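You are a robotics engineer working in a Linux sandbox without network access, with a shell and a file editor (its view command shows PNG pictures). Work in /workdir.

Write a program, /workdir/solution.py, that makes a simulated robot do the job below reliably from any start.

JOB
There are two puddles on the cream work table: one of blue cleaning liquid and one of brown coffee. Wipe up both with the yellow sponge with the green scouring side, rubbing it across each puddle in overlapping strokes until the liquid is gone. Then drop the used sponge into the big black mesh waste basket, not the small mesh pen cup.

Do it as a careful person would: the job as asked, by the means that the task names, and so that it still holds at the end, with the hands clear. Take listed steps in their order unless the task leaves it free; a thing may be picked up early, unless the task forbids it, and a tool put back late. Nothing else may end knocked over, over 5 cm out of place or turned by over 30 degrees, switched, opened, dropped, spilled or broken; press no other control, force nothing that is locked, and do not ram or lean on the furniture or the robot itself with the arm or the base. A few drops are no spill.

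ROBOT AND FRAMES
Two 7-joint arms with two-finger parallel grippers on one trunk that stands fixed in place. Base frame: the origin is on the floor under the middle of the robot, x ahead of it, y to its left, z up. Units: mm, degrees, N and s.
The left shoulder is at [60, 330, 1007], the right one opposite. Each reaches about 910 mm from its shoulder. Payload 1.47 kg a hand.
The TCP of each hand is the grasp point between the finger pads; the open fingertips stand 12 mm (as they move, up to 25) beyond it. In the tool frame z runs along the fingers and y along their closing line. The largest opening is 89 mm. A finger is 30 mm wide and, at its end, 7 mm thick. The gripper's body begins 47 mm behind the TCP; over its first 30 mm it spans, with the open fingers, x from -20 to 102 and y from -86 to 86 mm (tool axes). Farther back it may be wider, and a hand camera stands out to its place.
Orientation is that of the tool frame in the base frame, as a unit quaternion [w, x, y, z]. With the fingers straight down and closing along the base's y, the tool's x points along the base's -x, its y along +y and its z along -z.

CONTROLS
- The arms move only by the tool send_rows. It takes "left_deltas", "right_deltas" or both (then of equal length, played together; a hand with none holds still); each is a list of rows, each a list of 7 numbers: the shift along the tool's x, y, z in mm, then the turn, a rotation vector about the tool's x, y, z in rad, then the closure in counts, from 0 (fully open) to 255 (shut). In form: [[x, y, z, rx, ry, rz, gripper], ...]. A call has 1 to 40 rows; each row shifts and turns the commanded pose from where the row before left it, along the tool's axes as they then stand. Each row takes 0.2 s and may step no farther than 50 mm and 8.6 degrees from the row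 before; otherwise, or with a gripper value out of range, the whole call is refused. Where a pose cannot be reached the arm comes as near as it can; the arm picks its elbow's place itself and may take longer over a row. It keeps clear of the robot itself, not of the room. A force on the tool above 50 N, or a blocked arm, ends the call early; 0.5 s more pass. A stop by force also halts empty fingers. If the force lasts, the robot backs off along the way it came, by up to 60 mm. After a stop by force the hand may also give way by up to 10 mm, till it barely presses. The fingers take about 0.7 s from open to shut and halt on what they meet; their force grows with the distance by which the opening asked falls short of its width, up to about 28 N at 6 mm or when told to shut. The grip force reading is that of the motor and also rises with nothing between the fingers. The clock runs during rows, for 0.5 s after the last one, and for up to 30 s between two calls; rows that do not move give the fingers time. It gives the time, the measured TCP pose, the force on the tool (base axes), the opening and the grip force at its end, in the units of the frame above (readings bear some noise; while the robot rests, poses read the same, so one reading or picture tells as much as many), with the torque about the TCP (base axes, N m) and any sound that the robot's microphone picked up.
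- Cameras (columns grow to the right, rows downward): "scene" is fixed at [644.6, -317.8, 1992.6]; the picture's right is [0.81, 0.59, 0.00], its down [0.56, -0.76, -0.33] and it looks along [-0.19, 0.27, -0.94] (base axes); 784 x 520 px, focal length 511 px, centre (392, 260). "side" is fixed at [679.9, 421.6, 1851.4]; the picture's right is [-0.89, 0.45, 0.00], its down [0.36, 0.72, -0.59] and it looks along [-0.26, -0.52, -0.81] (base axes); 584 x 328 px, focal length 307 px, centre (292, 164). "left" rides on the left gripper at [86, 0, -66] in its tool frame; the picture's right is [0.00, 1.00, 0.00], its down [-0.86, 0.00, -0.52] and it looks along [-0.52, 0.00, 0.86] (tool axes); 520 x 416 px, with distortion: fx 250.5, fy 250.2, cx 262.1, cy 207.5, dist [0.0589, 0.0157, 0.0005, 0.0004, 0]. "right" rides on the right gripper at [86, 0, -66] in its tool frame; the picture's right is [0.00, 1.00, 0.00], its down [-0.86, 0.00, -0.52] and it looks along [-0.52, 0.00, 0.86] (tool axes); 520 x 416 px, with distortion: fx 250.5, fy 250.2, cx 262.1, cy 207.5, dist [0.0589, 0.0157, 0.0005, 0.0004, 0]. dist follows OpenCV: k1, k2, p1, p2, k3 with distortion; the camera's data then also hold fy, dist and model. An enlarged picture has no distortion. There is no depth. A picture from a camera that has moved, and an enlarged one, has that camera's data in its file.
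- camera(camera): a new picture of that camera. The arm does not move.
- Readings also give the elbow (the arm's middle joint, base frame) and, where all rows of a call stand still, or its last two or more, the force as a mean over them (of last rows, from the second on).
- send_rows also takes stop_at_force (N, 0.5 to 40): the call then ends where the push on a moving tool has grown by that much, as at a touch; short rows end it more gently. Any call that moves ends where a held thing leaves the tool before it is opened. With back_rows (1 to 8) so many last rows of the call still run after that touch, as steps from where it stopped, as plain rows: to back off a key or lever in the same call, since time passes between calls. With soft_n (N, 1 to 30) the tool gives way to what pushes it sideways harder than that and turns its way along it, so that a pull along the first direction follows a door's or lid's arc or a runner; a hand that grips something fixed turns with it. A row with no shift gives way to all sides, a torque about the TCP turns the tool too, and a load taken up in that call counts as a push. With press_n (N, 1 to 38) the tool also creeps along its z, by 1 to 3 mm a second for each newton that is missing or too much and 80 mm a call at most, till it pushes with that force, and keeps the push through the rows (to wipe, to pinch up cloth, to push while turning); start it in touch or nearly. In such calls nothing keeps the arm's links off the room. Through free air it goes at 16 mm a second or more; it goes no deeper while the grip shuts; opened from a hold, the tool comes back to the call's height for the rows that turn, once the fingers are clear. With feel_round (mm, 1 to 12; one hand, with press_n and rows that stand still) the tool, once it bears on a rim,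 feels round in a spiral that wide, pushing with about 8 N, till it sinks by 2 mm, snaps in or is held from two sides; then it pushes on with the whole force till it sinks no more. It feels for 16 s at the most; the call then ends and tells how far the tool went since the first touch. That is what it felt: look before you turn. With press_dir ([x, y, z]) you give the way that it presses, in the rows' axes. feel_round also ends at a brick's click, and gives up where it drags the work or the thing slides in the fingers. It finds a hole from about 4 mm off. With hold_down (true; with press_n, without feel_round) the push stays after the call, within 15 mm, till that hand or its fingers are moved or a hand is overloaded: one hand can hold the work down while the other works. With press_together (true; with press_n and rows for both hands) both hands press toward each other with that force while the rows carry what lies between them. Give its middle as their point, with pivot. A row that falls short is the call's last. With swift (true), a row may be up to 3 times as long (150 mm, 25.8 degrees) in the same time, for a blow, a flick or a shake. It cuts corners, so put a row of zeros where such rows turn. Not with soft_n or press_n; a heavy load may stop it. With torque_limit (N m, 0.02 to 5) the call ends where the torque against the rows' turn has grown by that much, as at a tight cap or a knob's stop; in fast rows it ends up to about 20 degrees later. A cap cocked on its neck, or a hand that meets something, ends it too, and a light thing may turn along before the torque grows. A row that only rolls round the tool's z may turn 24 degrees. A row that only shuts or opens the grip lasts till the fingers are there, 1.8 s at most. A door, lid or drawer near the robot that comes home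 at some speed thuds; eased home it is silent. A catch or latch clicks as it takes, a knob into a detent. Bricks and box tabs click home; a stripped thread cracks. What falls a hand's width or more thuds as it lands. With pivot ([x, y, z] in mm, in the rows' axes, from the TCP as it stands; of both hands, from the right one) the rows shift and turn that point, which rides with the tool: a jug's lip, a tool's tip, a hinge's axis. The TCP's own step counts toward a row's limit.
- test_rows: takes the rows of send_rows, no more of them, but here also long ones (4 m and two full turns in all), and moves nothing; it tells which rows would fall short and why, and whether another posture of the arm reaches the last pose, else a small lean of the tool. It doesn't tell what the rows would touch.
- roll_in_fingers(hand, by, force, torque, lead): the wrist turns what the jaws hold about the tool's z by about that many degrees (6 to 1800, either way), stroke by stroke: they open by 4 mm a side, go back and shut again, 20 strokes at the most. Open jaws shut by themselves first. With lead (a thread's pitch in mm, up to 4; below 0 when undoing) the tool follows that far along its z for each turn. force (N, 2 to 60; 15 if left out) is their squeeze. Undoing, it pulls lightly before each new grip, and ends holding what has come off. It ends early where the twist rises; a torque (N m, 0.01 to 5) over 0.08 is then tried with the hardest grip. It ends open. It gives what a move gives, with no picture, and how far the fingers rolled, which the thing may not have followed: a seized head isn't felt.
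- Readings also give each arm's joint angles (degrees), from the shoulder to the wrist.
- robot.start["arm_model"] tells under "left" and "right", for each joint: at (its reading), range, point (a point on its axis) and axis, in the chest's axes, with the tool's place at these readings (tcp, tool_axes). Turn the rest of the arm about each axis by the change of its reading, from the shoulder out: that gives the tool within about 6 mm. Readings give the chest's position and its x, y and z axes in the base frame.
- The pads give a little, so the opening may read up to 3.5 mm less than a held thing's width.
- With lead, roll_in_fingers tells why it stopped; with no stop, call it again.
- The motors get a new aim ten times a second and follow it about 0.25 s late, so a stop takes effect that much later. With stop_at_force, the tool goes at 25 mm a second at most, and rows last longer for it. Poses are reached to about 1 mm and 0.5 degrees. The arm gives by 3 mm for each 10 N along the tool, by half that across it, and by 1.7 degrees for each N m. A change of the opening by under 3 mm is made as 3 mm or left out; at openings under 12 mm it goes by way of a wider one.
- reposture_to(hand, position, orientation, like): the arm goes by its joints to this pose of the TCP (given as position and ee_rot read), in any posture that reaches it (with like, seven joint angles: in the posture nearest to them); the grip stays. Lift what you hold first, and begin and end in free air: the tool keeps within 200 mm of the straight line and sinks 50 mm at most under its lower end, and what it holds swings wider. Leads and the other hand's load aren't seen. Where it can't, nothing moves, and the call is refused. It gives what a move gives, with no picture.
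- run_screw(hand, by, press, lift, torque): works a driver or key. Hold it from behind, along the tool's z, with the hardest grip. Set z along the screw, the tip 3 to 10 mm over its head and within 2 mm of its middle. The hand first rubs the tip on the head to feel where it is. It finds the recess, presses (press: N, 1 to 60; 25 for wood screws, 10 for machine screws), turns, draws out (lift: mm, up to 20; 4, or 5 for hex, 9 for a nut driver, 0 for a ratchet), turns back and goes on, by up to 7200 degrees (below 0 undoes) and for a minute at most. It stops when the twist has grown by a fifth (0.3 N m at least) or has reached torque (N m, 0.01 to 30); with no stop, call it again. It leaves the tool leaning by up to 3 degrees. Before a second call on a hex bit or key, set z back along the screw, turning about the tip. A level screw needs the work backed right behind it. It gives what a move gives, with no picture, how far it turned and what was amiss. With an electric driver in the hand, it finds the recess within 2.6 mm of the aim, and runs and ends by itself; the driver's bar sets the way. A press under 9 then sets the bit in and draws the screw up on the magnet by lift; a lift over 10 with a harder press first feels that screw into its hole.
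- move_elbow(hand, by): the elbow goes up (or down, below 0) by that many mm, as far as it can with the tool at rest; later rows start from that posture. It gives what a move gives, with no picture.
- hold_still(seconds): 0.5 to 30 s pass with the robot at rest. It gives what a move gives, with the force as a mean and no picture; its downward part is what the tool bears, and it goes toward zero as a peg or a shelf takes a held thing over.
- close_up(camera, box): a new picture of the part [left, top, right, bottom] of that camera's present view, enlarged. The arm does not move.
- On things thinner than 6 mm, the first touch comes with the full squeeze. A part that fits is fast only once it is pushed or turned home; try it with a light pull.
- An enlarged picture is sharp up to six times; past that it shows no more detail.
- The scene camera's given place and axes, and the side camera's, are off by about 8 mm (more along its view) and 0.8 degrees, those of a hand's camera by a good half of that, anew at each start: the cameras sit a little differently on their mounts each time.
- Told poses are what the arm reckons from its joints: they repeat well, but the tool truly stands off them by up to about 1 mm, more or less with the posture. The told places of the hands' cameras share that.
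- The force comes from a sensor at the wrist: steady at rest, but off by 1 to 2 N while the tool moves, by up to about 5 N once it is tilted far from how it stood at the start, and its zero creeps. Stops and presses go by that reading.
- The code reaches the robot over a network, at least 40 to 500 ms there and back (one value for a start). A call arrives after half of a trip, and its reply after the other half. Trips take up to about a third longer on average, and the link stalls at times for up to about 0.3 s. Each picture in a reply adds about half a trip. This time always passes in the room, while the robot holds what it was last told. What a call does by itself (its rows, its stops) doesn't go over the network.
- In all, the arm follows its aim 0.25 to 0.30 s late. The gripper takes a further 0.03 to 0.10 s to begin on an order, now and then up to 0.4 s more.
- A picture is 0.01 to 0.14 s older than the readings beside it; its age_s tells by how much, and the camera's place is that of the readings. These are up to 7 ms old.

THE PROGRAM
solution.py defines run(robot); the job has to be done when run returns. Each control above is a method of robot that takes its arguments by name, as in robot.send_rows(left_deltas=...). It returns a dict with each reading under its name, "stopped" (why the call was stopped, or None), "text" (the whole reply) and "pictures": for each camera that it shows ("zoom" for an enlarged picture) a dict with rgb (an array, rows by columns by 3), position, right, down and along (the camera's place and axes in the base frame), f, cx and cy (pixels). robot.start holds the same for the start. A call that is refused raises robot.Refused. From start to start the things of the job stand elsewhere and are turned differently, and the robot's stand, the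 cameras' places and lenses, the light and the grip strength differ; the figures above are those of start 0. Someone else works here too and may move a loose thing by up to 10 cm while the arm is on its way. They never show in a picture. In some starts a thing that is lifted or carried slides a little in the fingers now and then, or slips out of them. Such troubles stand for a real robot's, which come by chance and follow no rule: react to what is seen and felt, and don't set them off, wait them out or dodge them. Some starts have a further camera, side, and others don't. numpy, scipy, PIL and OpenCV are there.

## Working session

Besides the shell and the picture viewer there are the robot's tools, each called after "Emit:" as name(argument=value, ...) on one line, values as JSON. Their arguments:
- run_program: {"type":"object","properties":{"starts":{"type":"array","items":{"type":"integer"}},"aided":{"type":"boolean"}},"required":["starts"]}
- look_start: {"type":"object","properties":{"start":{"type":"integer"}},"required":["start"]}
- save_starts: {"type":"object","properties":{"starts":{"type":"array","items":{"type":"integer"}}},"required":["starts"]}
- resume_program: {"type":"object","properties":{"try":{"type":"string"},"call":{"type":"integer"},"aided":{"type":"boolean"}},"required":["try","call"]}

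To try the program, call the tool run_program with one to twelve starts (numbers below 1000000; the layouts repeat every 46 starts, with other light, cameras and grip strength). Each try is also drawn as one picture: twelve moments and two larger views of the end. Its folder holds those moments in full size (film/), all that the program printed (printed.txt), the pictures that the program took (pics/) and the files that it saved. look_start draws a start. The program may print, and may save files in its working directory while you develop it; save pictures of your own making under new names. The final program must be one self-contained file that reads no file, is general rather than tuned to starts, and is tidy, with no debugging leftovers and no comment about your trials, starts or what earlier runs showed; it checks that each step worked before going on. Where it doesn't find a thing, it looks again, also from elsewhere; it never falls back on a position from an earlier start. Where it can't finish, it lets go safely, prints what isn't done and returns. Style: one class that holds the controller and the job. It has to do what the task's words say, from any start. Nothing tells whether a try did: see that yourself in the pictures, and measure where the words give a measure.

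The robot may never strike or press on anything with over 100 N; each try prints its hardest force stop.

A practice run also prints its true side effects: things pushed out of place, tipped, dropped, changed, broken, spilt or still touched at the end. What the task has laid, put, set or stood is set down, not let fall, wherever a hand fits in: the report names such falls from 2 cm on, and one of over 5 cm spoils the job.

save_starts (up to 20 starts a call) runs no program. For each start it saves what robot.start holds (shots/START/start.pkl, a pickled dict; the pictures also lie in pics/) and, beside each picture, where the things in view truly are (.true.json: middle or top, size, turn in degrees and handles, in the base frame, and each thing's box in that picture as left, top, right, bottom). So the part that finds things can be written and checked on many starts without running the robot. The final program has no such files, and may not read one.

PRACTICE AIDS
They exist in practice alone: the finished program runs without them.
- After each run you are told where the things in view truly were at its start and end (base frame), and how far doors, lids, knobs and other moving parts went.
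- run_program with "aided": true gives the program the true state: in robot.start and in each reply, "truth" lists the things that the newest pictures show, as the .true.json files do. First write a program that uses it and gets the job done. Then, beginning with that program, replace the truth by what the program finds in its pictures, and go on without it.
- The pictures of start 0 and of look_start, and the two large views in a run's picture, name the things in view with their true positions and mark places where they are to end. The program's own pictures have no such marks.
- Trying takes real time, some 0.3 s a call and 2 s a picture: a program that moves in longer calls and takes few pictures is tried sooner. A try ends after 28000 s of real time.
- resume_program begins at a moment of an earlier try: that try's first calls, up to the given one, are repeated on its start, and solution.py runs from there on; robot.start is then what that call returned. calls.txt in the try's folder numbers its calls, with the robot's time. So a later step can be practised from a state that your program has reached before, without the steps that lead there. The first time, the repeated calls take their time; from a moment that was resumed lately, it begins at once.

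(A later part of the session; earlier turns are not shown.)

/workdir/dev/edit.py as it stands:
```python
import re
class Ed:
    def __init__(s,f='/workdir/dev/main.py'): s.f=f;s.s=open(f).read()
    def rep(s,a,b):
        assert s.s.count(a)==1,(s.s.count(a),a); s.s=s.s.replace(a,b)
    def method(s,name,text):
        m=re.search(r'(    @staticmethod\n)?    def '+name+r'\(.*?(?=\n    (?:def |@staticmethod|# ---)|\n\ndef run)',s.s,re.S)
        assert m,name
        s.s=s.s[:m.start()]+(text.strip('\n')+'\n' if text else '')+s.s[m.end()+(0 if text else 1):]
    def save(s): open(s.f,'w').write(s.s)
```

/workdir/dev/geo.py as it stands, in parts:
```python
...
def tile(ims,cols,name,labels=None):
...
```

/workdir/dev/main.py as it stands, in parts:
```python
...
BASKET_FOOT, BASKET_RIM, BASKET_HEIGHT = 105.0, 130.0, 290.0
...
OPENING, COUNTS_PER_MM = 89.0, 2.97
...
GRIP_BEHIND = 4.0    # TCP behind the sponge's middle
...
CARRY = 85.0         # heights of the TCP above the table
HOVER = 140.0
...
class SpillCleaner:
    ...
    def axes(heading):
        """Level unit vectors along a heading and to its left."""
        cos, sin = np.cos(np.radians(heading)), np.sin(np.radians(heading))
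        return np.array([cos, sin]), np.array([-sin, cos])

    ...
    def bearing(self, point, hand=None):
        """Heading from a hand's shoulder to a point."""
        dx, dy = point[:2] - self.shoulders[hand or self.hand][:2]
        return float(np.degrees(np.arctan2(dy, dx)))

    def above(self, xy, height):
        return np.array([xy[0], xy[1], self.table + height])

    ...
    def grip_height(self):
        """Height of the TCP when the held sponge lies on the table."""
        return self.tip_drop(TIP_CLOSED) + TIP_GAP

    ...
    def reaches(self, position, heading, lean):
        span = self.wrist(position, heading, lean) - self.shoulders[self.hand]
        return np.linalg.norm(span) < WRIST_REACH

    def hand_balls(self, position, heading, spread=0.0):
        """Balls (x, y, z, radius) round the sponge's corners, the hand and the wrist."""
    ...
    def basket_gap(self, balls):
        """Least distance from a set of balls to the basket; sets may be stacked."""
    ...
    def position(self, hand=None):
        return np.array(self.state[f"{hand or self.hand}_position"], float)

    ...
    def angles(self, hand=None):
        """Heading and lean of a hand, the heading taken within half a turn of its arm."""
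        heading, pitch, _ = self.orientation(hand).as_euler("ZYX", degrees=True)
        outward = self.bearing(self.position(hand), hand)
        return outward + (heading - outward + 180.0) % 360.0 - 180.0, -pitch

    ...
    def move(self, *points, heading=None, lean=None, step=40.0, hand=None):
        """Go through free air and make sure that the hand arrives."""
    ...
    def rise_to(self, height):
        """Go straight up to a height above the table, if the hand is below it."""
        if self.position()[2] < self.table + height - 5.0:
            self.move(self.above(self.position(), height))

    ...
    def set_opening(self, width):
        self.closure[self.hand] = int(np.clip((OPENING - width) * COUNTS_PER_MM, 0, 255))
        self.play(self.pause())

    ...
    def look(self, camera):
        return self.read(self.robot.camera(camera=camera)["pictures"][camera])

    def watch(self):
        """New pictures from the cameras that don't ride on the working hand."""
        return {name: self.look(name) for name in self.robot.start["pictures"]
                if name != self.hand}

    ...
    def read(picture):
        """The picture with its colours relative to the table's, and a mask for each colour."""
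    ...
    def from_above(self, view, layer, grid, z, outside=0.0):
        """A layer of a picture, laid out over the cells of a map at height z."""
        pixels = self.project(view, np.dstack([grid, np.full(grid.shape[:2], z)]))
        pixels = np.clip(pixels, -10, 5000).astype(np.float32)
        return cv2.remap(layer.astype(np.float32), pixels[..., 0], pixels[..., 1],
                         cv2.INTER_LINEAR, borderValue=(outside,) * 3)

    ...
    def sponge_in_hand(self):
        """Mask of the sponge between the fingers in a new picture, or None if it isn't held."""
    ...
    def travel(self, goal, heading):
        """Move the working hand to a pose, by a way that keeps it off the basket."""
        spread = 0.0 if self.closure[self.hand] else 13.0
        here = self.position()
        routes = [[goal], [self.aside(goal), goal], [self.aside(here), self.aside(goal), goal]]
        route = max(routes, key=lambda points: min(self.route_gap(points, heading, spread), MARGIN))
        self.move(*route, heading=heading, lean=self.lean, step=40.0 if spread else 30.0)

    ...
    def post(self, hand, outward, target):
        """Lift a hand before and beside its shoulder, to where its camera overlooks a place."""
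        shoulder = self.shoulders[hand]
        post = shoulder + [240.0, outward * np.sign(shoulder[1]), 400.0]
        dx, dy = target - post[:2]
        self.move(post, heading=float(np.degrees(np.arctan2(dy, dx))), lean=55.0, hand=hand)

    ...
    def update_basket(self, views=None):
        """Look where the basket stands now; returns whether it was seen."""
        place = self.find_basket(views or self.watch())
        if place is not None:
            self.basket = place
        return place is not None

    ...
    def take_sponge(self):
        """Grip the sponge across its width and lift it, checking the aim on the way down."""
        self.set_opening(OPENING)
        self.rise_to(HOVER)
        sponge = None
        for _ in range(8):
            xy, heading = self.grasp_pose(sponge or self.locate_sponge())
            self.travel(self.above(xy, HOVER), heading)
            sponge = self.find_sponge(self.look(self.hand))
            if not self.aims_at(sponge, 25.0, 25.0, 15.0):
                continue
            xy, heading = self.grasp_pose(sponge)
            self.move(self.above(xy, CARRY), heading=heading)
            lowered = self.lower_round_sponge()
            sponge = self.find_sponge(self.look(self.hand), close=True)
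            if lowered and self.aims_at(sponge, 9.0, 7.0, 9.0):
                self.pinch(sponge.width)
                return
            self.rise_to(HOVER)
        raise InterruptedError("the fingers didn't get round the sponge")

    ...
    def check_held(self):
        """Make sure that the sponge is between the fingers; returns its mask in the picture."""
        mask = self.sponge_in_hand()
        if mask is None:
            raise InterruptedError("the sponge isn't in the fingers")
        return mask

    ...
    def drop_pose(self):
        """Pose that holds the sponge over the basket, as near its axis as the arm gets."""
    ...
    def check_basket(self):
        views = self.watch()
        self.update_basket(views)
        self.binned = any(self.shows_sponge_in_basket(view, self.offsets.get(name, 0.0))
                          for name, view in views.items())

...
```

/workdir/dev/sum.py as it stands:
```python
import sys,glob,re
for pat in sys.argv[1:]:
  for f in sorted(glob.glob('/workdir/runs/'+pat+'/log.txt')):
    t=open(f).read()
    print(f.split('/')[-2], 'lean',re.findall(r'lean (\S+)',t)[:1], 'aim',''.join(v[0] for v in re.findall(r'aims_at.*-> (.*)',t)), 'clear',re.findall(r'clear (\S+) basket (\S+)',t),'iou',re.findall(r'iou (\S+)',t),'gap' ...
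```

Emit:
run_program(starts=[145,149,150,152,191,237])

```text
start 145: the program ran to its end; ended at 126 s after 74 calls; force stops 0; side effects: none; picture: runs/014_start145/film.png
truly, at the start (base frame, mm): sponge middle [545.0, 155.0, 863.0]; waste paper basket middle [538.0, -243.0, 992.0], turned 1.0 degrees
truly, at the end (base frame, mm): sponge middle [541.0, -248.0, 867.0]; waste paper basket middle [538.0, -243.0, 992.0], turned 1.0 degrees; red fine liner middle [707.0, -65.0, 917.0], turned -90.0 degrees; blue fine liner middle [707.0, -93.0, 917.0], turned -90.0 degrees; top right small parts cabinet drawer middle [935.0, 354.0, 1095.0], slid to 0.0 (shut 0.0, open 125.0); hex key middle [669.0, 365.0, 849.0], turned -88.0 degrees; pen stand middle [705.0, -135.0, 879.0], turned -90.0 degrees
truly, parts that move: top right small parts cabinet drawer slides from 0 (shut) to 125 (open) mm: 0 at the start, 0 to 0 on the way, 0 at the end; second right small parts cabinet drawer slides from 0 (shut) to 125 (open) mm: 0 at the start, 0 to 0 on the way, 0 at the end; top third small parts cabinet drawer slides from 0 (shut) to 125 (open) mm: 0 at the start, 0 to 0 on the way, 0 at the end; third right small parts cabinet drawer slides from 0 (shut) to 125 (open) mm: 0 at the start, 0 to 0 on the way, 0 at the end; ink pad lid turns from 0 (shut) to 170 (open) degrees: -0 at the start, -0 to -0 on the way, -0 at the end; bottom right small parts cabinet drawer slides from 0 (shut) to 125 (open) mm: 0 at the start, 0 to 0 on the way, 0 at the end; plot key slides from 0 (shut) to 3 (open) mm: -0 at the start, -0 to -0 on the way, -0 at the end; stop key slides from 0 (shut) to 3 (open) mm: -0 at the start, -0 to -0 on the way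, -0 at the end
INJECT shift 1 noside
Carrying on after a setback: the sponge has shifted in the fingers
Done.

start 149: the program ran to its end; ended at 108 s after 70 calls; force stops 0; side effects: none; picture: runs/014_start149/film.png
truly, at the start (base frame, mm): sponge middle [634.0, 168.0, 863.0]; waste paper basket middle [590.0, -250.0, 992.0], turned -90.0 degrees
truly, at the end (base frame, mm): sponge middle [597.0, -257.0, 867.0]; waste paper basket middle [590.0, -250.0, 992.0], turned -90.0 degrees; red fine liner middle [757.0, -65.0, 917.0], turned -90.0 degrees; blue fine liner middle [757.0, -93.0, 917.0], turned -90.0 degrees; top right small parts cabinet drawer middle [985.0, 354.0, 1095.0], slid to 0.0 (shut 0.0, open 125.0); hex key middle [719.0, 365.0, 849.0], turned -88.0 degrees
truly, parts that move: top right small parts cabinet drawer slides from 0 (shut) to 125 (open) mm: 0 at the start, 0 to 0 on the way, 0 at the end; second right small parts cabinet drawer slides from 0 (shut) to 125 (open) mm: 0 at the start, 0 to 0 on the way, 0 at the end; top third small parts cabinet drawer slides from 0 (shut) to 125 (open) mm: 0 at the start, 0 to 0 on the way, 0 at the end; ink pad lid turns from 0 (shut) to 170 (open) degrees: -0 at the start, -0 to -0 on the way, -0 at the end; third right small parts cabinet drawer slides from 0 (shut) to 125 (open) mm: 0 at the start, 0 to 0 on the way, 0 at the end; bottom right small parts cabinet drawer slides from 0 (shut) to 125 (open) mm: 0 at the start, 0 to 0 on the way, 0 at the end; plot key slides from 0 (shut) to 3 (open) mm: -0 at the start, -0 to -0 on the way, -0 at the end; stop key slides from 0 (shut) to 3 (open) mm: -0 at the start, -0 to -0 on the way, -0 at the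 end
INJECT blind 3 noside
Done.

start 150: the program ran to its end; ended at 168 s after 103 calls; force stops 0; side effects: none; picture: runs/014_start150/film.png
truly, at the start (base frame, mm): sponge middle [531.0, 203.0, 863.0]; waste paper basket middle [567.0, -156.0, 992.0], turned 175.0 degrees
truly, at the end (base frame, mm): sponge middle [578.0, -179.0, 867.0]; waste paper basket middle [567.0, -156.0, 992.0], turned 175.0 degrees; red fine liner middle [757.0, -15.0, 917.0], turned -90.0 degrees; nut middle [941.0, 384.0, 1082.0], turned -50.0 degrees; blue fine liner middle [757.0, -43.0, 917.0], turned -90.0 degrees; top right small parts cabinet drawer middle [985.0, 404.0, 1095.0], slid to 0.0 (shut 0.0, open 125.0); hex key middle [719.0, 415.0, 849.0], turned -88.0 degrees; pen stand middle [755.0, -85.0, 879.0], turned -90.0 degrees; second right small parts cabinet drawer middle [985.0, 404.0, 1022.0], slid to 0.0 (shut 0.0, open 125.0)
truly, parts that move: top right small parts cabinet drawer slides from 0 (shut) to 125 (open) mm: 0 at the start, 0 to 0 on the way, 0 at the end; second right small parts cabinet drawer slides from 0 (shut) to 125 (open) mm: 0 at the start, 0 to 0 on the way, 0 at the end; third right small parts cabinet drawer slides from 0 (shut) to 125 (open) mm: 0 at the start, 0 to 0 on the way, 0 at the end; plot key slides from 0 (shut) to 3 (open) mm: -0 at the start, -0 to -0 on the way, -0 at the end; ink pad lid turns from 0 (shut) to 170 (open) degrees: -0 at the start, -0 to -0 on the way, -0 at the end; stop key slides from 0 (shut) to 3 (open) mm: -0 at the start, -0 to -0 on the way, -0 at the end; pen key slides from 0 (shut) to 3 (open) mm: -0 at the start, -0 to -0 on the way, -0 at the end; bottom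 right small parts cabinet drawer slides from 0 (shut) to 125 (open) mm: 0 at the start, 0 to 0 on the way, 0 at the end
INJECT tumble 2 roll 9
Carrying on after a setback: injected tumble
Carrying on after a setback: the sponge didn't lie flat between the fingers
Done.

start 152: the program ran to its end; ended at 153 s after 80 calls; force stops 0; side effects: none; picture: runs/014_start152/film.png
truly, at the start (base frame, mm): sponge middle [542.0, 187.0, 863.0]; waste paper basket middle [640.0, -250.0, 992.0], turned -90.0 degrees
truly, at the end (base frame, mm): sponge middle [653.0, -256.0, 867.0]; waste paper basket middle [640.0, -250.0, 992.0], turned -90.0 degrees; red fine liner middle [807.0, -65.0, 917.0], turned -90.0 degrees; blue fine liner middle [807.0, -93.0, 917.0], turned -90.0 degrees; top right small parts cabinet drawer middle [1035.0, 354.0, 1095.0], slid to 0.0 (shut 0.0, open 125.0); hex key middle [769.0, 365.0, 849.0], turned -88.0 degrees
truly, parts that move: top right small parts cabinet drawer slides from 0 (shut) to 125 (open) mm: 0 at the start, 0 to 0 on the way, 0 at the end; second right small parts cabinet drawer slides from 0 (shut) to 125 (open) mm: 0 at the start, 0 to 0 on the way, 0 at the end; ink pad lid turns from 0 (shut) to 170 (open) degrees: -0 at the start, -0 to -0 on the way, -0 at the end; plot key slides from 0 (shut) to 3 (open) mm: -0 at the start, -0 to -0 on the way, -0 at the end; stop key slides from 0 (shut) to 3 (open) mm: -0 at the start, -0 to -0 on the way, -0 at the end; pen key slides from 0 (shut) to 3 (open) mm: -0 at the start, -0 to -0 on the way, -0 at the end; park key slides from 0 (shut) to 3 (open) mm: -0 at the start, -0 to -0 on the way, -0 at the end; third right small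 parts cabinet drawer slides from 0 (shut) to 125 (open) mm: 0 at the start, 0 to 0 on the way, 0 at the end
INJECT tumble 2 roll 7
Carrying on after a setback: injected tumble
Done.

start 191: the program ran to its end; ended at 129 s after 60 calls; force stops 0; side effects: none; picture: runs/014_start191/film.png
truly, at the start (base frame, mm): sponge middle [545.0, 155.0, 863.0]; waste paper basket middle [537.0, -243.0, 992.0], turned 0.0 degrees
truly, at the end (base frame, mm): sponge middle [543.0, -249.0, 867.0]; waste paper basket middle [537.0, -243.0, 992.0], turned 0.0 degrees; red fine liner middle [707.0, -65.0, 917.0], turned -90.0 degrees; blue fine liner middle [707.0, -93.0, 917.0], turned -90.0 degrees; top right small parts cabinet drawer middle [935.0, 354.0, 1095.0], slid to 0.0 (shut 0.0, open 125.0); hex key middle [669.0, 365.0, 849.0], turned -88.0 degrees
truly, parts that move: top right small parts cabinet drawer slides from 0 (shut) to 125 (open) mm: 0 at the start, 0 to 0 on the way, 0 at the end; second right small parts cabinet drawer slides from 0 (shut) to 125 (open) mm: 0 at the start, 0 to 0 on the way, 0 at the end; top third small parts cabinet drawer slides from 0 (shut) to 125 (open) mm: 0 at the start, 0 to 0 on the way, 0 at the end; ink pad lid turns from 0 (shut) to 170 (open) degrees: -0 at the start, -0 to -0 on the way, -0 at the end; third right small parts cabinet drawer slides from 0 (shut) to 125 (open) mm: 0 at the start, 0 to 0 on the way, 0 at the end; bottom right small parts cabinet drawer slides from 0 (shut) to 125 (open) mm: 0 at the start, 0 to 0 on the way, 0 at the end; plot key slides from 0 (shut) to 3 (open) mm: -0 at the start, -0 to -0 on the way, -0 at the end; stop key slides from 0 (shut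) to 3 (open) mm: -0 at the start, -0 to -0 on the way, -0 at the end
INJECT blind 1 noside
Done.

start 237: the program ran to its end; ended at 180 s after 104 calls; force stops 0; side effects: none; picture: runs/014_start237/film.png
truly, at the start (base frame, mm): sponge middle [545.0, 155.0, 863.0]; waste paper basket middle [542.0, -232.0, 992.0], turned -7.0 degrees
truly, at the end (base frame, mm): sponge middle [542.0, -251.0, 867.0]; waste paper basket middle [542.0, -232.0, 992.0], turned -7.0 degrees; red fine liner middle [707.0, -65.0, 917.0], turned -90.0 degrees; blue fine liner middle [707.0, -93.0, 917.0], turned -90.0 degrees; top right small parts cabinet drawer middle [935.0, 354.0, 1095.0], slid to 0.0 (shut 0.0, open 125.0); pen stand middle [705.0, -135.0, 879.0], turned -90.0 degrees
truly, parts that move: top right small parts cabinet drawer slides from 0 (shut) to 125 (open) mm: 0 at the start, 0 to 0 on the way, 0 at the end; second right small parts cabinet drawer slides from 0 (shut) to 125 (open) mm: 0 at the start, 0 to 0 on the way, 0 at the end; ink pad lid turns from 0 (shut) to 170 (open) degrees: -0 at the start, -0 to -0 on the way, -0 at the end; third right small parts cabinet drawer slides from 0 (shut) to 125 (open) mm: 0 at the start, 0 to 0 on the way, 0 at the end; bottom right small parts cabinet drawer slides from 0 (shut) to 125 (open) mm: 0 at the start, 0 to 0 on the way, 0 at the end; plot key slides from 0 (shut) to 3 (open) mm: -0 at the start, -0 to -0 on the way, -0 at the end; stop key slides from 0 (shut) to 3 (open) mm: -0 at the start, -0 to -0 on the way, -0 at the end; pen key slides from 0 (shut) to 3 (open) mm: -0 at the start, -0 to -0 on the way, -0 at the end
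INJECT tumble 2 roll 9 noside
Carrying on after a setback: injected tumble
Carrying on after a setback: the fingers didn't get round the sponge
Done.
```

```bash
cd /workdir && python dev/sum.py '014_*' | cut -c1-330; grep -A45 DROPPED runs/014_start237/log.txt | grep -v find_basket | cut -c1-130; cd dev; python - <<'EOF'
import glob,cv2,os
from geo import tile
fs=[]
for r in (150,237,152):
    a=sorted(glob.glob(f'/workdir/runs/014_start{r}/pics/*_left.png'))[6:]
    fs+=[a[int(round(i*(len(a)-1)/7))] for i in range(8)]
tile([cv2.resize(cv2.imread(f)[:,:,::-1],None,fx=.45,fy=.45) for f in fs],8,'/workdir/view/a.png',[f.split('/')[-3][9:]+' '+os.path.basename(f)[:3] for f in fs])
EOF
```

```text
014_start145 lean ['25.0'] aim TTTT clear [('30', '37'), ('30', '37'), ('35', '239')] iou ['0.898', '0.955', '0.909', '0.911'] gap ['8.3', '8.0'] g ['6.4', '6.7'] res ['[]', '[]'] ["INJECT ['shift', '1', 'noside']", 'Carrying on after a setback: the sponge has shifted in the fingers']
014_start149 lean ['25.0'] aim TT clear [('30', '44'), ('36', '243')] iou ['0.989', '0.979', '0.956'] gap ['9.0', '8.9'] g ['6.5'] res ['[]', '[]'] ["INJECT ['blind', '3', 'noside']"]
014_start150 lean ['25.0'] aim TTTFTTTT clear [('13', '19'), ('40', '187')] iou ['0.975', '0.931', '0.964', '0.989'] gap ['8.7', '8.7'] g ['6.0', '6.3'] res ['[]', '[]'] ["INJECT ['tumble', '2', 'roll', '9']", 'DROPPED at [ 688.8  178.6 1017.6]', 'Carrying on after a setback: injected tumble', "Carrying on after a setback: the s
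014_start152 lean ['25.0'] aim TTTT clear [('30', '40'), ('37', '242')] iou ['0.988', '0.928', '0.958', '0.930'] gap ['7.6', '8.1'] g ['6.6', '6.2'] res ['[]', '[]'] ["INJECT ['tumble', '2', 'roll', '7']", 'DROPPED at [ 704.4  134.2 1016.6]', 'Carrying on after a setback: injected tumble']
014_start191 lean ['25.0'] aim TT clear [('31', '37'), ('35', '237')] iou ['0.978', '0.983', '0.970'] gap ['5.8', '6.2'] g ['6.6'] res ['[]', '[]'] ["INJECT ['blind', '1', 'noside']"]
014_start237 lean ['25.0'] aim TTFFFFFFFTFTT clear [('28', '31'), ('34', '232')] iou ['0.970', '0.958', '0.970', '0.958'] gap ['7.7', '8.2'] g ['6.1', '6.2'] res ['[]', '[]'] ["INJECT ['tumble', '2', 'roll', '9', 'noside']", 'DROPPED at [ 631.7  110.6 1017.3]', 'Carrying on after a setback: injected tumble', "Carrying on after a
   DROPPED at [ 631.7  110.6 1017.3]
Carrying on after a setback: injected tumble
  70.6 set_opening(89.0) -> None | p[631.7, 110.6, 1017.4] F[0.5, 0.1, 0.2] w88.8 g0.1 q[51, 10, -32, 107, 7, 40, -4]
  70.6 find_sponge -> ([ 562.8 -522.2], 0.3, 33.6)
  70.6 find_sponge -> None
  73.0 travel([ 521.5  128.2 1187.7], -23.6) -> None | p[520.8, 129.4, 1187.0] F[0.5, 0.0, 0.1] w88.8 g0.0 q[53, -15, -25, 104, -9
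  73.0 find_sponge -> None
  75.0 find_sponge -> ([663.6  88. ], 87.9, 49.8)
  79.0 travel([663.7  92.  987.7], -92.1) -> None | p[662.9, 91.7, 987.3] F[0.6, 0.4, 0.0] w88.8 g0.1 q[44, 40, -49, 73, 54, 83, -
  79.0 find_sponge -> ([648.4 134.5], 56.9, 72.4)
  79.0 aims_at(([648.4 134.5], 56.9, 72.4), 25.0, 25.0, 15.0) -> False
  84.2 travel([646.2 131.1 987.7], 56.9) -> None | p[646.4, 130.4, 988.2] F[-0.1, -0.1, 0.1] w88.8 g0.1 q[76, 63, -89, 80, 43, 79,
  84.2 find_sponge -> ([634.9  91.4], 71.1, 40.7)
  84.2 aims_at(([634.9  91.4], 71.1, 40.7), 25.0, 25.0, 15.0) -> False
  90.0 travel([636.2  95.2 987.7], -108.9) -> None | p[635.8, 95.5, 986.8] F[0.5, 0.3, 0.2] w88.8 g0.0 q[42, 40, -47, 71, 52, 90, 
  90.0 find_sponge -> ([656.5 123.8], 70.4, 52.5)
  90.0 aims_at(([656.5 123.8], 70.4, 52.5), 25.0, 25.0, 15.0) -> False
  96.0 travel([655.2 120.1 987.7], 70.4) -> None | p[655.0, 120.4, 987.6] F[-0.4, -0.1, -0.4] w88.8 g0.1 q[68, 65, -87, 65, 42, 89
  96.0 find_sponge -> ([635.5  91.6], 71.4, 40.9)
  96.0 aims_at(([635.5  91.6], 71.4, 40.9), 25.0, 25.0, 15.0) -> False
 102.0 travel([636.8  95.4 987.7], -108.6) -> None | p[636.2, 94.7, 988.3] F[0.3, 0.3, 0.1] w88.8 g0.2 q[42, 40, -47, 70, 52, 91, 
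 102.0 find_sponge -> ([657.1 125.8], 70.6, 53.5)
 102.0 aims_at(([657.1 125.8], 70.6, 53.5), 25.0, 25.0, 15.0) -> False
 108.0 travel([655.7 122.  987.7], 70.6) -> None | p[656.8, 122.3, 987.2] F[-0.1, -0.5, -0.7] w88.8 g0.1 q[67, 65, -86, 64, 42, 90
 108.0 find_sponge -> ([634.7  92. ], 70.8, 40.9)
 108.0 aims_at(([634.7  92. ], 70.8, 40.9), 25.0, 25.0, 15.0) -> False
 114.0 travel([636.1  95.8 987.7], -109.2) -> None | p[636.1, 95.3, 989.1] F[0.7, 0.2, 0.5] w88.8 g0.1 q[41, 39, -45, 71, 50, 90, 
 114.0 find_sponge -> ([656.1 124. ], 71.1, 50.9)
 114.0 aims_at(([656.1 124. ], 71.1, 50.9), 25.0, 25.0, 15.0) -> False
 115.8 travel([657.4 127.8 987.7], -108.9) -> None | p[656.9, 127.7, 987.9] F[0.3, 0.3, 0.1] w88.8 g0.2 q[35, 42, -44, 64, 51, 93,
 115.8 find_sponge -> ([653.2 130.6], 60.2, 54.3)
 115.8 aims_at(([653.2 130.6], 60.2, 54.3), 25.0, 25.0, 15.0) -> True
 125.1 feel_down(34.6, 4.0, 5.0) -> False | p[651.6, 127.3, 883.9] F[0.6, 0.0, 2.5] w88.8 g0.4 q[76, 70, -82, 85, 48, 70, 59]
 125.1 find_sponge -> ([647.  112.3], 0.1, 60.3)
 125.1 aims_at(([647.  112.3], 0.1, 60.3), 9.0, 7.0, 9.0) -> False
Carrying on after a setback: the fingers didn't get round the sponge
 127.6 set_opening(89.0) -> None | p[651.9, 128.0, 986.2] F[-0.1, -0.2, -0.3] w88.8 g0.1 q[74, 64, -88, 76, 43, 81, 58]
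 127.6 find_sponge -> ([ 562.8 -522.2], 0.5, 33.6)
 127.6 find_sponge -> None
 131.5 travel([ 521.5  128.2 1187.7], -23.6) -> None | p[522.1, 127.4, 1187.9] F[0.6, -0.2, 0.0] w88.8 g0.1 q[124, 31, -123, 101, 
 131.5 find_sponge -> ([640.2 107.3], 0.9, 60.8)
 133.5 travel([636.2 107.3 987.7], 0.9) -> None | p[637.3, 107.8, 987.9] F[0.5, 0.1, 0.5] w88.8 g0.0 q[88, 42, -81, 103, 45, 49, -
 133.5 find_sponge -> ([643.5 107.8], 0.4, 61.0)
 133.5 aims_at(([643.5 107.8], 0.4, 61.0), 25.0, 25.0, 15.0) -> True
```

View /workdir/view/a.png

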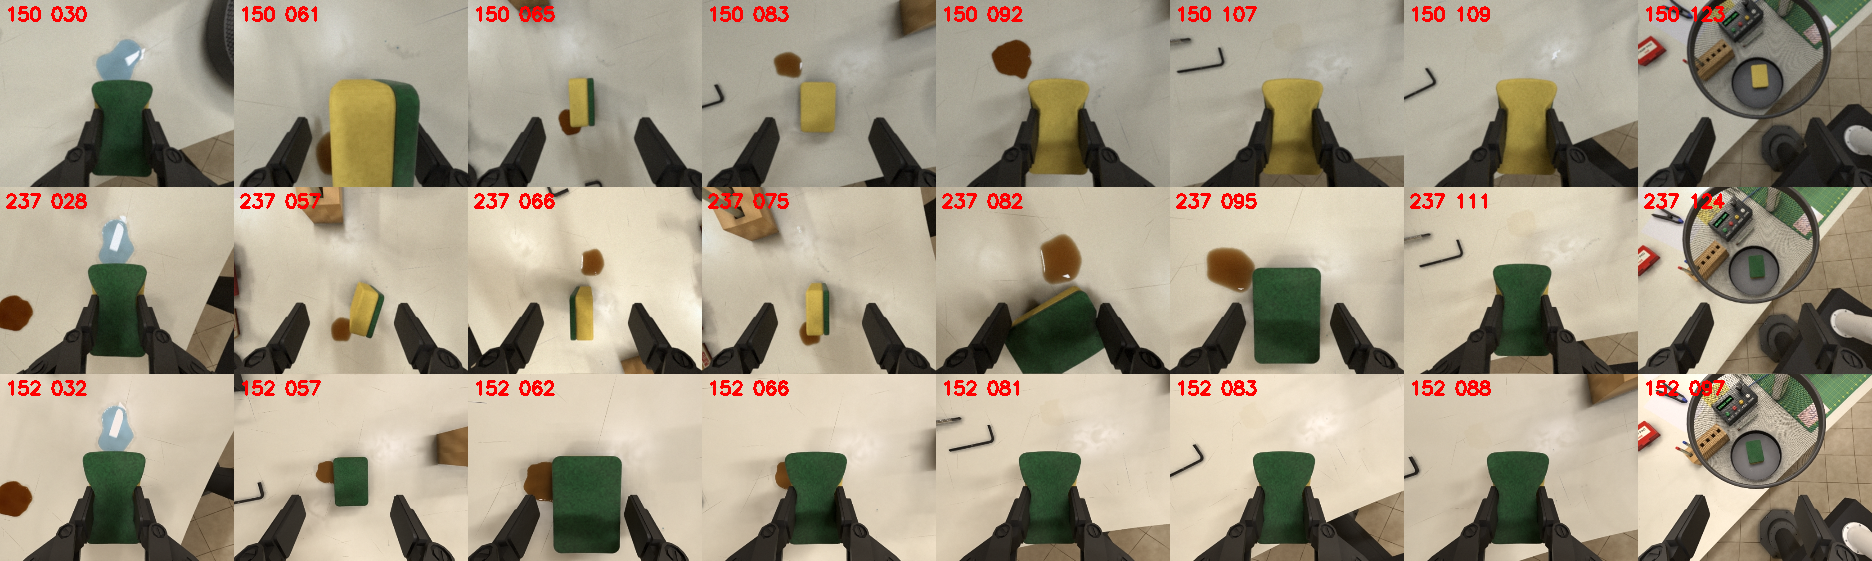

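```bash
cd /workdir && cat > dev/e12.py <<'EOF'
import sys; sys.path.insert(0,'/workdir/dev')
from edit import Ed
e=Ed()
e.method('grasp_pose','''
    def grasp_pose(self, sponge):
        """x, y and heading of the TCP for a grip across the sponge, clear of the basket."""
        outward = self.bearing(sponge.middle)
        nearest = outward + (sponge.heading - outward + 90.0) % 180.0 - 90.0
        options = []
        for heading in (nearest, nearest - 180.0 * np.sign(nearest - outward)):
            xy = sponge.middle - GRIP_BEHIND * self.axes(heading)[0]
            poses = [self.above(xy, height) for height in (self.grip_height(), CARRY, HOVER)]
            gap = min(self.basket_gap(self.hand_balls(pose, heading, SPREAD)) for pose in poses)
            twist, turn = abs(heading - outward), abs(heading - self.angles()[0])
            if gap > 0.0 and twist < 135.0 and self.reaches(poses[0], heading, self.lean):
                options.append((min(gap, 25.0) - 0.03 * (twist + turn), xy, heading))
        if not options:
            raise RuntimeError("the sponge lies where the hand can't get at it")
        return max(options, key=lambda option: option[0])[1:]
''')
e.rep("self.move(self.above(xy, CARRY), heading=heading)\n            lowered","self.travel(self.above(xy, CARRY), heading)\n            lowered")
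e.rep("spread = 0.0 if self.closure[self.hand] else 13.0","spread = 0.0 if self.closure[self.hand] else SPREAD")
e.rep('''LOW_BALLS = 7        # the sponge's corners, the camera and the knuckles
''','''LOW_BALLS = 7        # the sponge's corners, the camera and the knuckles
SPREAD = 13.0        # how much wider the open hand is on each side
''')
e.rep('''"""Lower the sponge onto the table; returns whether it hangs below the fingers as it should."""''','''"""Lower the sponge onto the table; returns whether it touched at the right height."""''')
e.rep('''        offsets = [(-145.0, 0.0), (-100.0, 125.0), (-100.0, -125.0), (-135.0, 70.0), (-135.0, -70.0)]
''','''        offsets = [(-145, 0), (-100, 125), (-100, -125), (-135, 70), (-135, -70)]
''')
e.method('shows_sponge_in_basket','''
    def shows_sponge_in_basket(self, view, offset=0.0):
        """Whether a patch of the sponge's colours shows on the basket's floor."""
        cell = 2.0
        grid = self.grid(self.basket - offset, BASKET_FOOT, cell)
        floor = np.linalg.norm(grid - (self.basket - offset), axis=-1) < 0.9 * BASKET_FOOT
        colour = self.from_above(view, view["colour"], grid, self.table + 25.0)
        red, green, blue = colour.transpose(2, 0, 1)
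        tinted = (green > 1.1 * blue) & ((green > 1.15 * red) | (green > 1.35 * blue))
        return np.sum(floor & tinted & (green > 0.1)) * cell ** 2 > 900.0
''')
e.rep('''    def check_basket(self):
''','''    def check_basket(self):
        """See with the watching cameras whether the sponge lies in the basket."""
''')
e.save()
EOF
python dev/e12.py && awk 'length>100{print FILENAME":"FNR": "length}' dev/main.py; sed -n '505,600p;815,915p' dev/main.py
```

```text
        self.move(*route, heading=heading, lean=self.lean, step=40.0 if spread else 30.0)

    def view_from_above(self, xy, heading):
        """Picture of the working hand's camera from high over a place on the table."""
        goal = self.above(xy - 120.0 * self.axes(heading)[0], SURVEY)
        if self.position()[2] > goal[2] - 5.0:
            self.move(goal, heading=heading, lean=self.lean)
        else:
            self.travel(goal, heading)
        return self.look(self.hand)

    # ------------------------------------------------------------------ surveying

    def post(self, hand, outward, target):
        """Lift a hand before and beside its shoulder, to where its camera overlooks a place."""
        shoulder = self.shoulders[hand]
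        post = shoulder + [240.0, outward * np.sign(shoulder[1]), 400.0]
        dx, dy = target - post[:2]
        self.move(post, heading=float(np.degrees(np.arctan2(dy, dx))), lean=55.0, hand=hand)

    def find_work_area(self, seen, newest):
        """Find the table, the puddles and the basket roughly; returns whether all were found."""
        self.table = self.find_table(seen, np.arange(400.0, 1150.0, 2.0), 20.0)
        if self.table is None:
            return False
        self.puddles = {liquid: self.find_puddle(seen, liquid) for liquid in LIQUIDS}
        if any(outline is None for outline in self.puddles.values()):
            return False
        self.centre = np.mean([self.middle(outline) for outline in self.puddles.values()], axis=0)
        return self.update_basket(newest)

    def first_look(self):
        """Find the work area, if need be from more places; returns the newest views by name."""
        views = {name: self.read(picture) for name, picture in self.state["pictures"].items()}
        seen = list(views.values())
        lookouts = [(130.0, 0.0), (-100.0, 0.0), (130.0, 1.5)]
        while not self.find_work_area(seen, views):
            if not lookouts:
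                raise RuntimeError("the two puddles and the basket weren't all found")
            outward, spread = lookouts.pop(0)
            for hand, shoulder in self.shoulders.items():
                self.post(hand, outward, np.array([shoulder[0] + 550.0, spread * shoulder[1]]))
            views = {name: self.look(name) for name in views}
            seen += views.values()
        return views

    def choose_hand(self, spots):
        """Work with the nearer hand, leaning no more than it must to reach past the spots."""
        self.hand, self.idle = sorted(self.shoulders, key=lambda hand: max(
            np.linalg.norm(spot - self.shoulders[hand][:2]) for spot in spots))
        bearings = [self.bearing(spot) for spot in spots]
        poses = [(self.above(spot + 60.0 * self.axes(bearing)[0], 35.0), bearing)
                 for spot, bearing in zip(spots, bearings)]
        fitting = [lean for lean in LEANS if all(self.reaches(*pose, lean) for pose in poses)]
        self.lean = min(fitting, default=max(LEANS))

    def align_camera(self, name, view):
        """Note how far off a watching camera sees the puddles that were measured from close by."""
        errors = []
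        for liquid, outline in self.puddles.items():
            seen = self.find_puddle([view], liquid, self.middle(outline))
            if seen is not None:
                errors.append(self.middle(outline) - self.middle(seen))
        if errors:
            self.offsets[name] = np.mean(errors, axis=0)

    def survey(self):
        """Post the idle hand as a watcher, then measure the work area from close by."""
        watching = self.first_look()
        spots = [self.middle(self.puddles[liquid]) for liquid in LIQUIDS]
        self.choose_hand(spots)
        self.post(self.idle, 130.0, (self.basket + self.centre) / 2)
        watching[self.idle] = self.look(self.idle)
        del watching[self.hand]

        views = [self.view_from_above(spot, self.bearing(self.centre)) for spot in spots]
        self.table = self.find_table(views, self.table + np.arange(-50.0, 50.0), 4.0) or self.table
        for liquid, spot in zip(LIQUIDS, spots):
            outline = self.find_puddle(views, liquid, spot)
            if outline is not None:
                self.puddles[liquid] = outline
        for name, view in watching.items():
            self.align_camera(name, view)
        self.map_table(views)
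        self.update_basket(watching)

    def update_basket(self, views=None):
        """Look where the basket stands now; returns whether it was seen."""
        place = self.find_basket(views or self.watch())
        if place is not None:
            self.basket = place
        return place is not None

    # ------------------------------------------------------------------ taking the sponge

    def locate_sponge(self):
                    self.clean[liquid] = False
                else:
                    self.rub(self.puddles[liquid] if wet is None else wet)
                    self.rounds[liquid] += 1

    # ------------------------------------------------------------------ throwing it away

    def drop_pose(self):
        """Pose that holds the sponge over the basket, as near its axis as the arm gets."""
        heading = self.bearing(self.basket)
        for short in range(15, 100, 5):
            goal = self.above(self.basket - short * self.axes(heading)[0], BASKET_HEIGHT + 90.0)
            for lean in range(35, 81, 5):
                if self.reaches(goal, heading, lean):
                    return goal, heading, lean
        raise RuntimeError("the basket stands out of reach")

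    def shows_sponge_in_basket(self, view, offset=0.0):
        """Whether a patch of the sponge's colours shows on the basket's floor."""
        cell = 2.0
        grid = self.grid(self.basket - offset, BASKET_FOOT, cell)
        floor = np.linalg.norm(grid - (self.basket - offset), axis=-1) < 0.9 * BASKET_FOOT
        colour = self.from_above(view, view["colour"], grid, self.table + 25.0)
        red, green, blue = colour.transpose(2, 0, 1)
        tinted = (green > 1.1 * blue) & ((green > 1.15 * red) | (green > 1.35 * blue))
        return np.sum(floor & tinted & (green > 0.1)) * cell ** 2 > 900.0

    def discard(self):
        """Carry the sponge over the basket, let it fall, and see that it lies inside."""
        self.update_basket()
        goal, heading, lean = self.drop_pose()
        start = self.centre
        while np.linalg.norm(start - self.basket) < BASKET_RIM + 190.0:
            start = (start + self.aside(np.append(start, 0.0))[:2]) / 2
        start = start - 40.0 * self.axes(heading)[0]
        self.travel(self.above(start, HOVER), self.bearing(start))
        self.check_held()
        self.move((*start, goal[2]), heading=heading, lean=lean, step=30.0)
        for _ in range(3):
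            self.move(goal, heading=heading, lean=lean, step=30.0)
            aimed_at = self.basket
            self.update_basket()
            if np.linalg.norm(self.basket - aimed_at) < 20.0:
                break
            goal, heading, lean = self.drop_pose()
        self.set_opening(OPENING)
        self.move(goal - [*(130.0 * self.axes(heading)[0]), 0.0], lean=40.0)
        self.binned = self.shows_sponge_in_basket(self.look(self.hand))
        self.move((*start, goal[2]), heading=self.bearing(start), lean=self.lean)
        if not self.binned:
            self.check_basket()

    def check_basket(self):
        """See with the watching cameras whether the sponge lies in the basket."""
        views = self.watch()
        self.update_basket(views)
        self.binned = any(self.shows_sponge_in_basket(view, self.offsets.get(name, 0.0))
                          for name, view in views.items())

    # ------------------------------------------------------------------ the job

    def work(self):
        """Carry the job on from where it stands."""
        self.rise_to(CARRY)
        if self.sponge_in_hand() is None:
            if len(self.clean) == len(LIQUIDS):
                self.check_basket()
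                if self.binned:
                    return
            self.take_sponge()
        self.wipe()
        self.discard()

    def run(self):
        """Do the job, leave the hands empty and clear, and tell what is left undone."""
        troubles = (RuntimeError, InterruptedError, self.robot.Refused)
        try:
            self.survey()
            for _ in range(MAX_SETBACKS):
                try:
                    self.work()
                except InterruptedError as setback:
                    print(f"Carrying on after a setback: {setback}")
                if self.binned:
                    break
        except troubles as error:
            print(f"Giving up: {error}")
        try:
            if self.closure[self.hand]:
                self.put_back()
            elif self.table is not None:
                self.rise_to(HOVER)
        except troubles as error:
            print(f"Letting go where the hand stands: {error}")
            self.set_opening(OPENING)
        undone = [f"wiping up the {name} puddle" for name in LIQUIDS if not self.clean.get(name)]
        undone += [] if self.binned else ["dropping the sponge into the basket"]
        print("Not done: " + ", ".join(undone) if undone else "Done.")


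def run(robot):
```

```bash
cd /workdir && cat > dev/e13.py <<'EOF'
import sys; sys.path.insert(0,'/workdir/dev')
from edit import Ed
e=Ed()
e.method('discard','''
    def draw_back(self):
        """Go level to a place over the wiped table where the hand can rise past the basket."""
        away = self.centre - self.basket
        place = self.basket + away * max(1.0, (BASKET_RIM + 230.0) / np.linalg.norm(away))
        self.travel(np.append(place, self.position()[2]), self.bearing(place))

    def hold_over_basket(self):
        """Lift the sponge past the rim and over the opening, following a basket that is moved."""
        for _ in range(4):
            aimed_at = self.basket
            goal, heading, lean = self.drop_pose()
            self.move((*self.position()[:2], goal[2]), goal, heading=heading, lean=lean, step=30.0)
            self.update_basket()
            if np.linalg.norm(self.basket - aimed_at) < 20.0:
                return
        raise InterruptedError("the basket didn't stay under the hand")

    def discard(self):
        """Carry the sponge over the basket, let it fall, and see that it lies inside."""
        self.update_basket()
        self.rise_to(HOVER)
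        self.draw_back()
        self.check_held()
        self.hold_over_basket()
        self.set_opening(OPENING)
        behind = self.position()[:2] - 130.0 * self.axes(self.angles()[0])[0]
        self.move((*behind, self.position()[2]), lean=40.0)
        self.binned = self.shows_sponge_in_basket(self.look(self.hand))
        self.draw_back()
''')
e.method('check_basket','''
    def check_basket(self):
        """Get out of the way and let the watching cameras tell if the sponge is in the basket."""
        self.draw_back()
        views = self.watch()
        self.update_basket(views)
        self.binned = any(self.shows_sponge_in_basket(view, self.offsets.get(name, 0.0))
                          for name, view in views.items())
''')
e.rep('''        if self.sponge_in_hand() is None:
            if len(self.clean)''','''        if self.sponge_in_hand() is None:
            self.set_opening(OPENING)
            if len(self.clean)''')
e.rep('''checking the aim on the way down."""
        self.set_opening(OPENING)
''','''checking the aim on the way down."""
''')
e.rep('''        lookouts = [(130.0, 0.0), (-100.0, 0.0), (130.0, 1.5)]
''','''        lookouts = [(130.0, 0.0), (-100.0, 0.0), (130.0, 500.0)]  # hand outward, gaze outward
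''')
e.rep('''            outward, spread = lookouts.pop(0)
            for hand, shoulder in self.shoulders.items():
                self.post(hand, outward, np.array([shoulder[0] + 550.0, spread * shoulder[1]]))
''','''            outward, gaze = lookouts.pop(0)
            for hand, (x, y, _) in self.shoulders.items():
                self.post(hand, outward, np.array([x + 550.0, gaze * np.sign(y)]))
''')
e.save()
EOF
python dev/e13.py && awk 'length>100{print FILENAME":"FNR": "length}' dev/main.py; cat dev/main.py dev/debug.py dev/inject.py > solution.py; python -c "import ast;ast.parse(open('solution.py').read())"
cat > dev/queue.txt <<'EOF'
drop hold_over_basket/move 1 1.0 
drop hold_over_basket/move 1 0.85
drop hold_over_basket/move 1 0.8
drop hold_over_basket/move 1 0.75
drop hold_over_basket/move 1 0.9
tumble 2 roll 9
EOF
```

```text
(no output)
```

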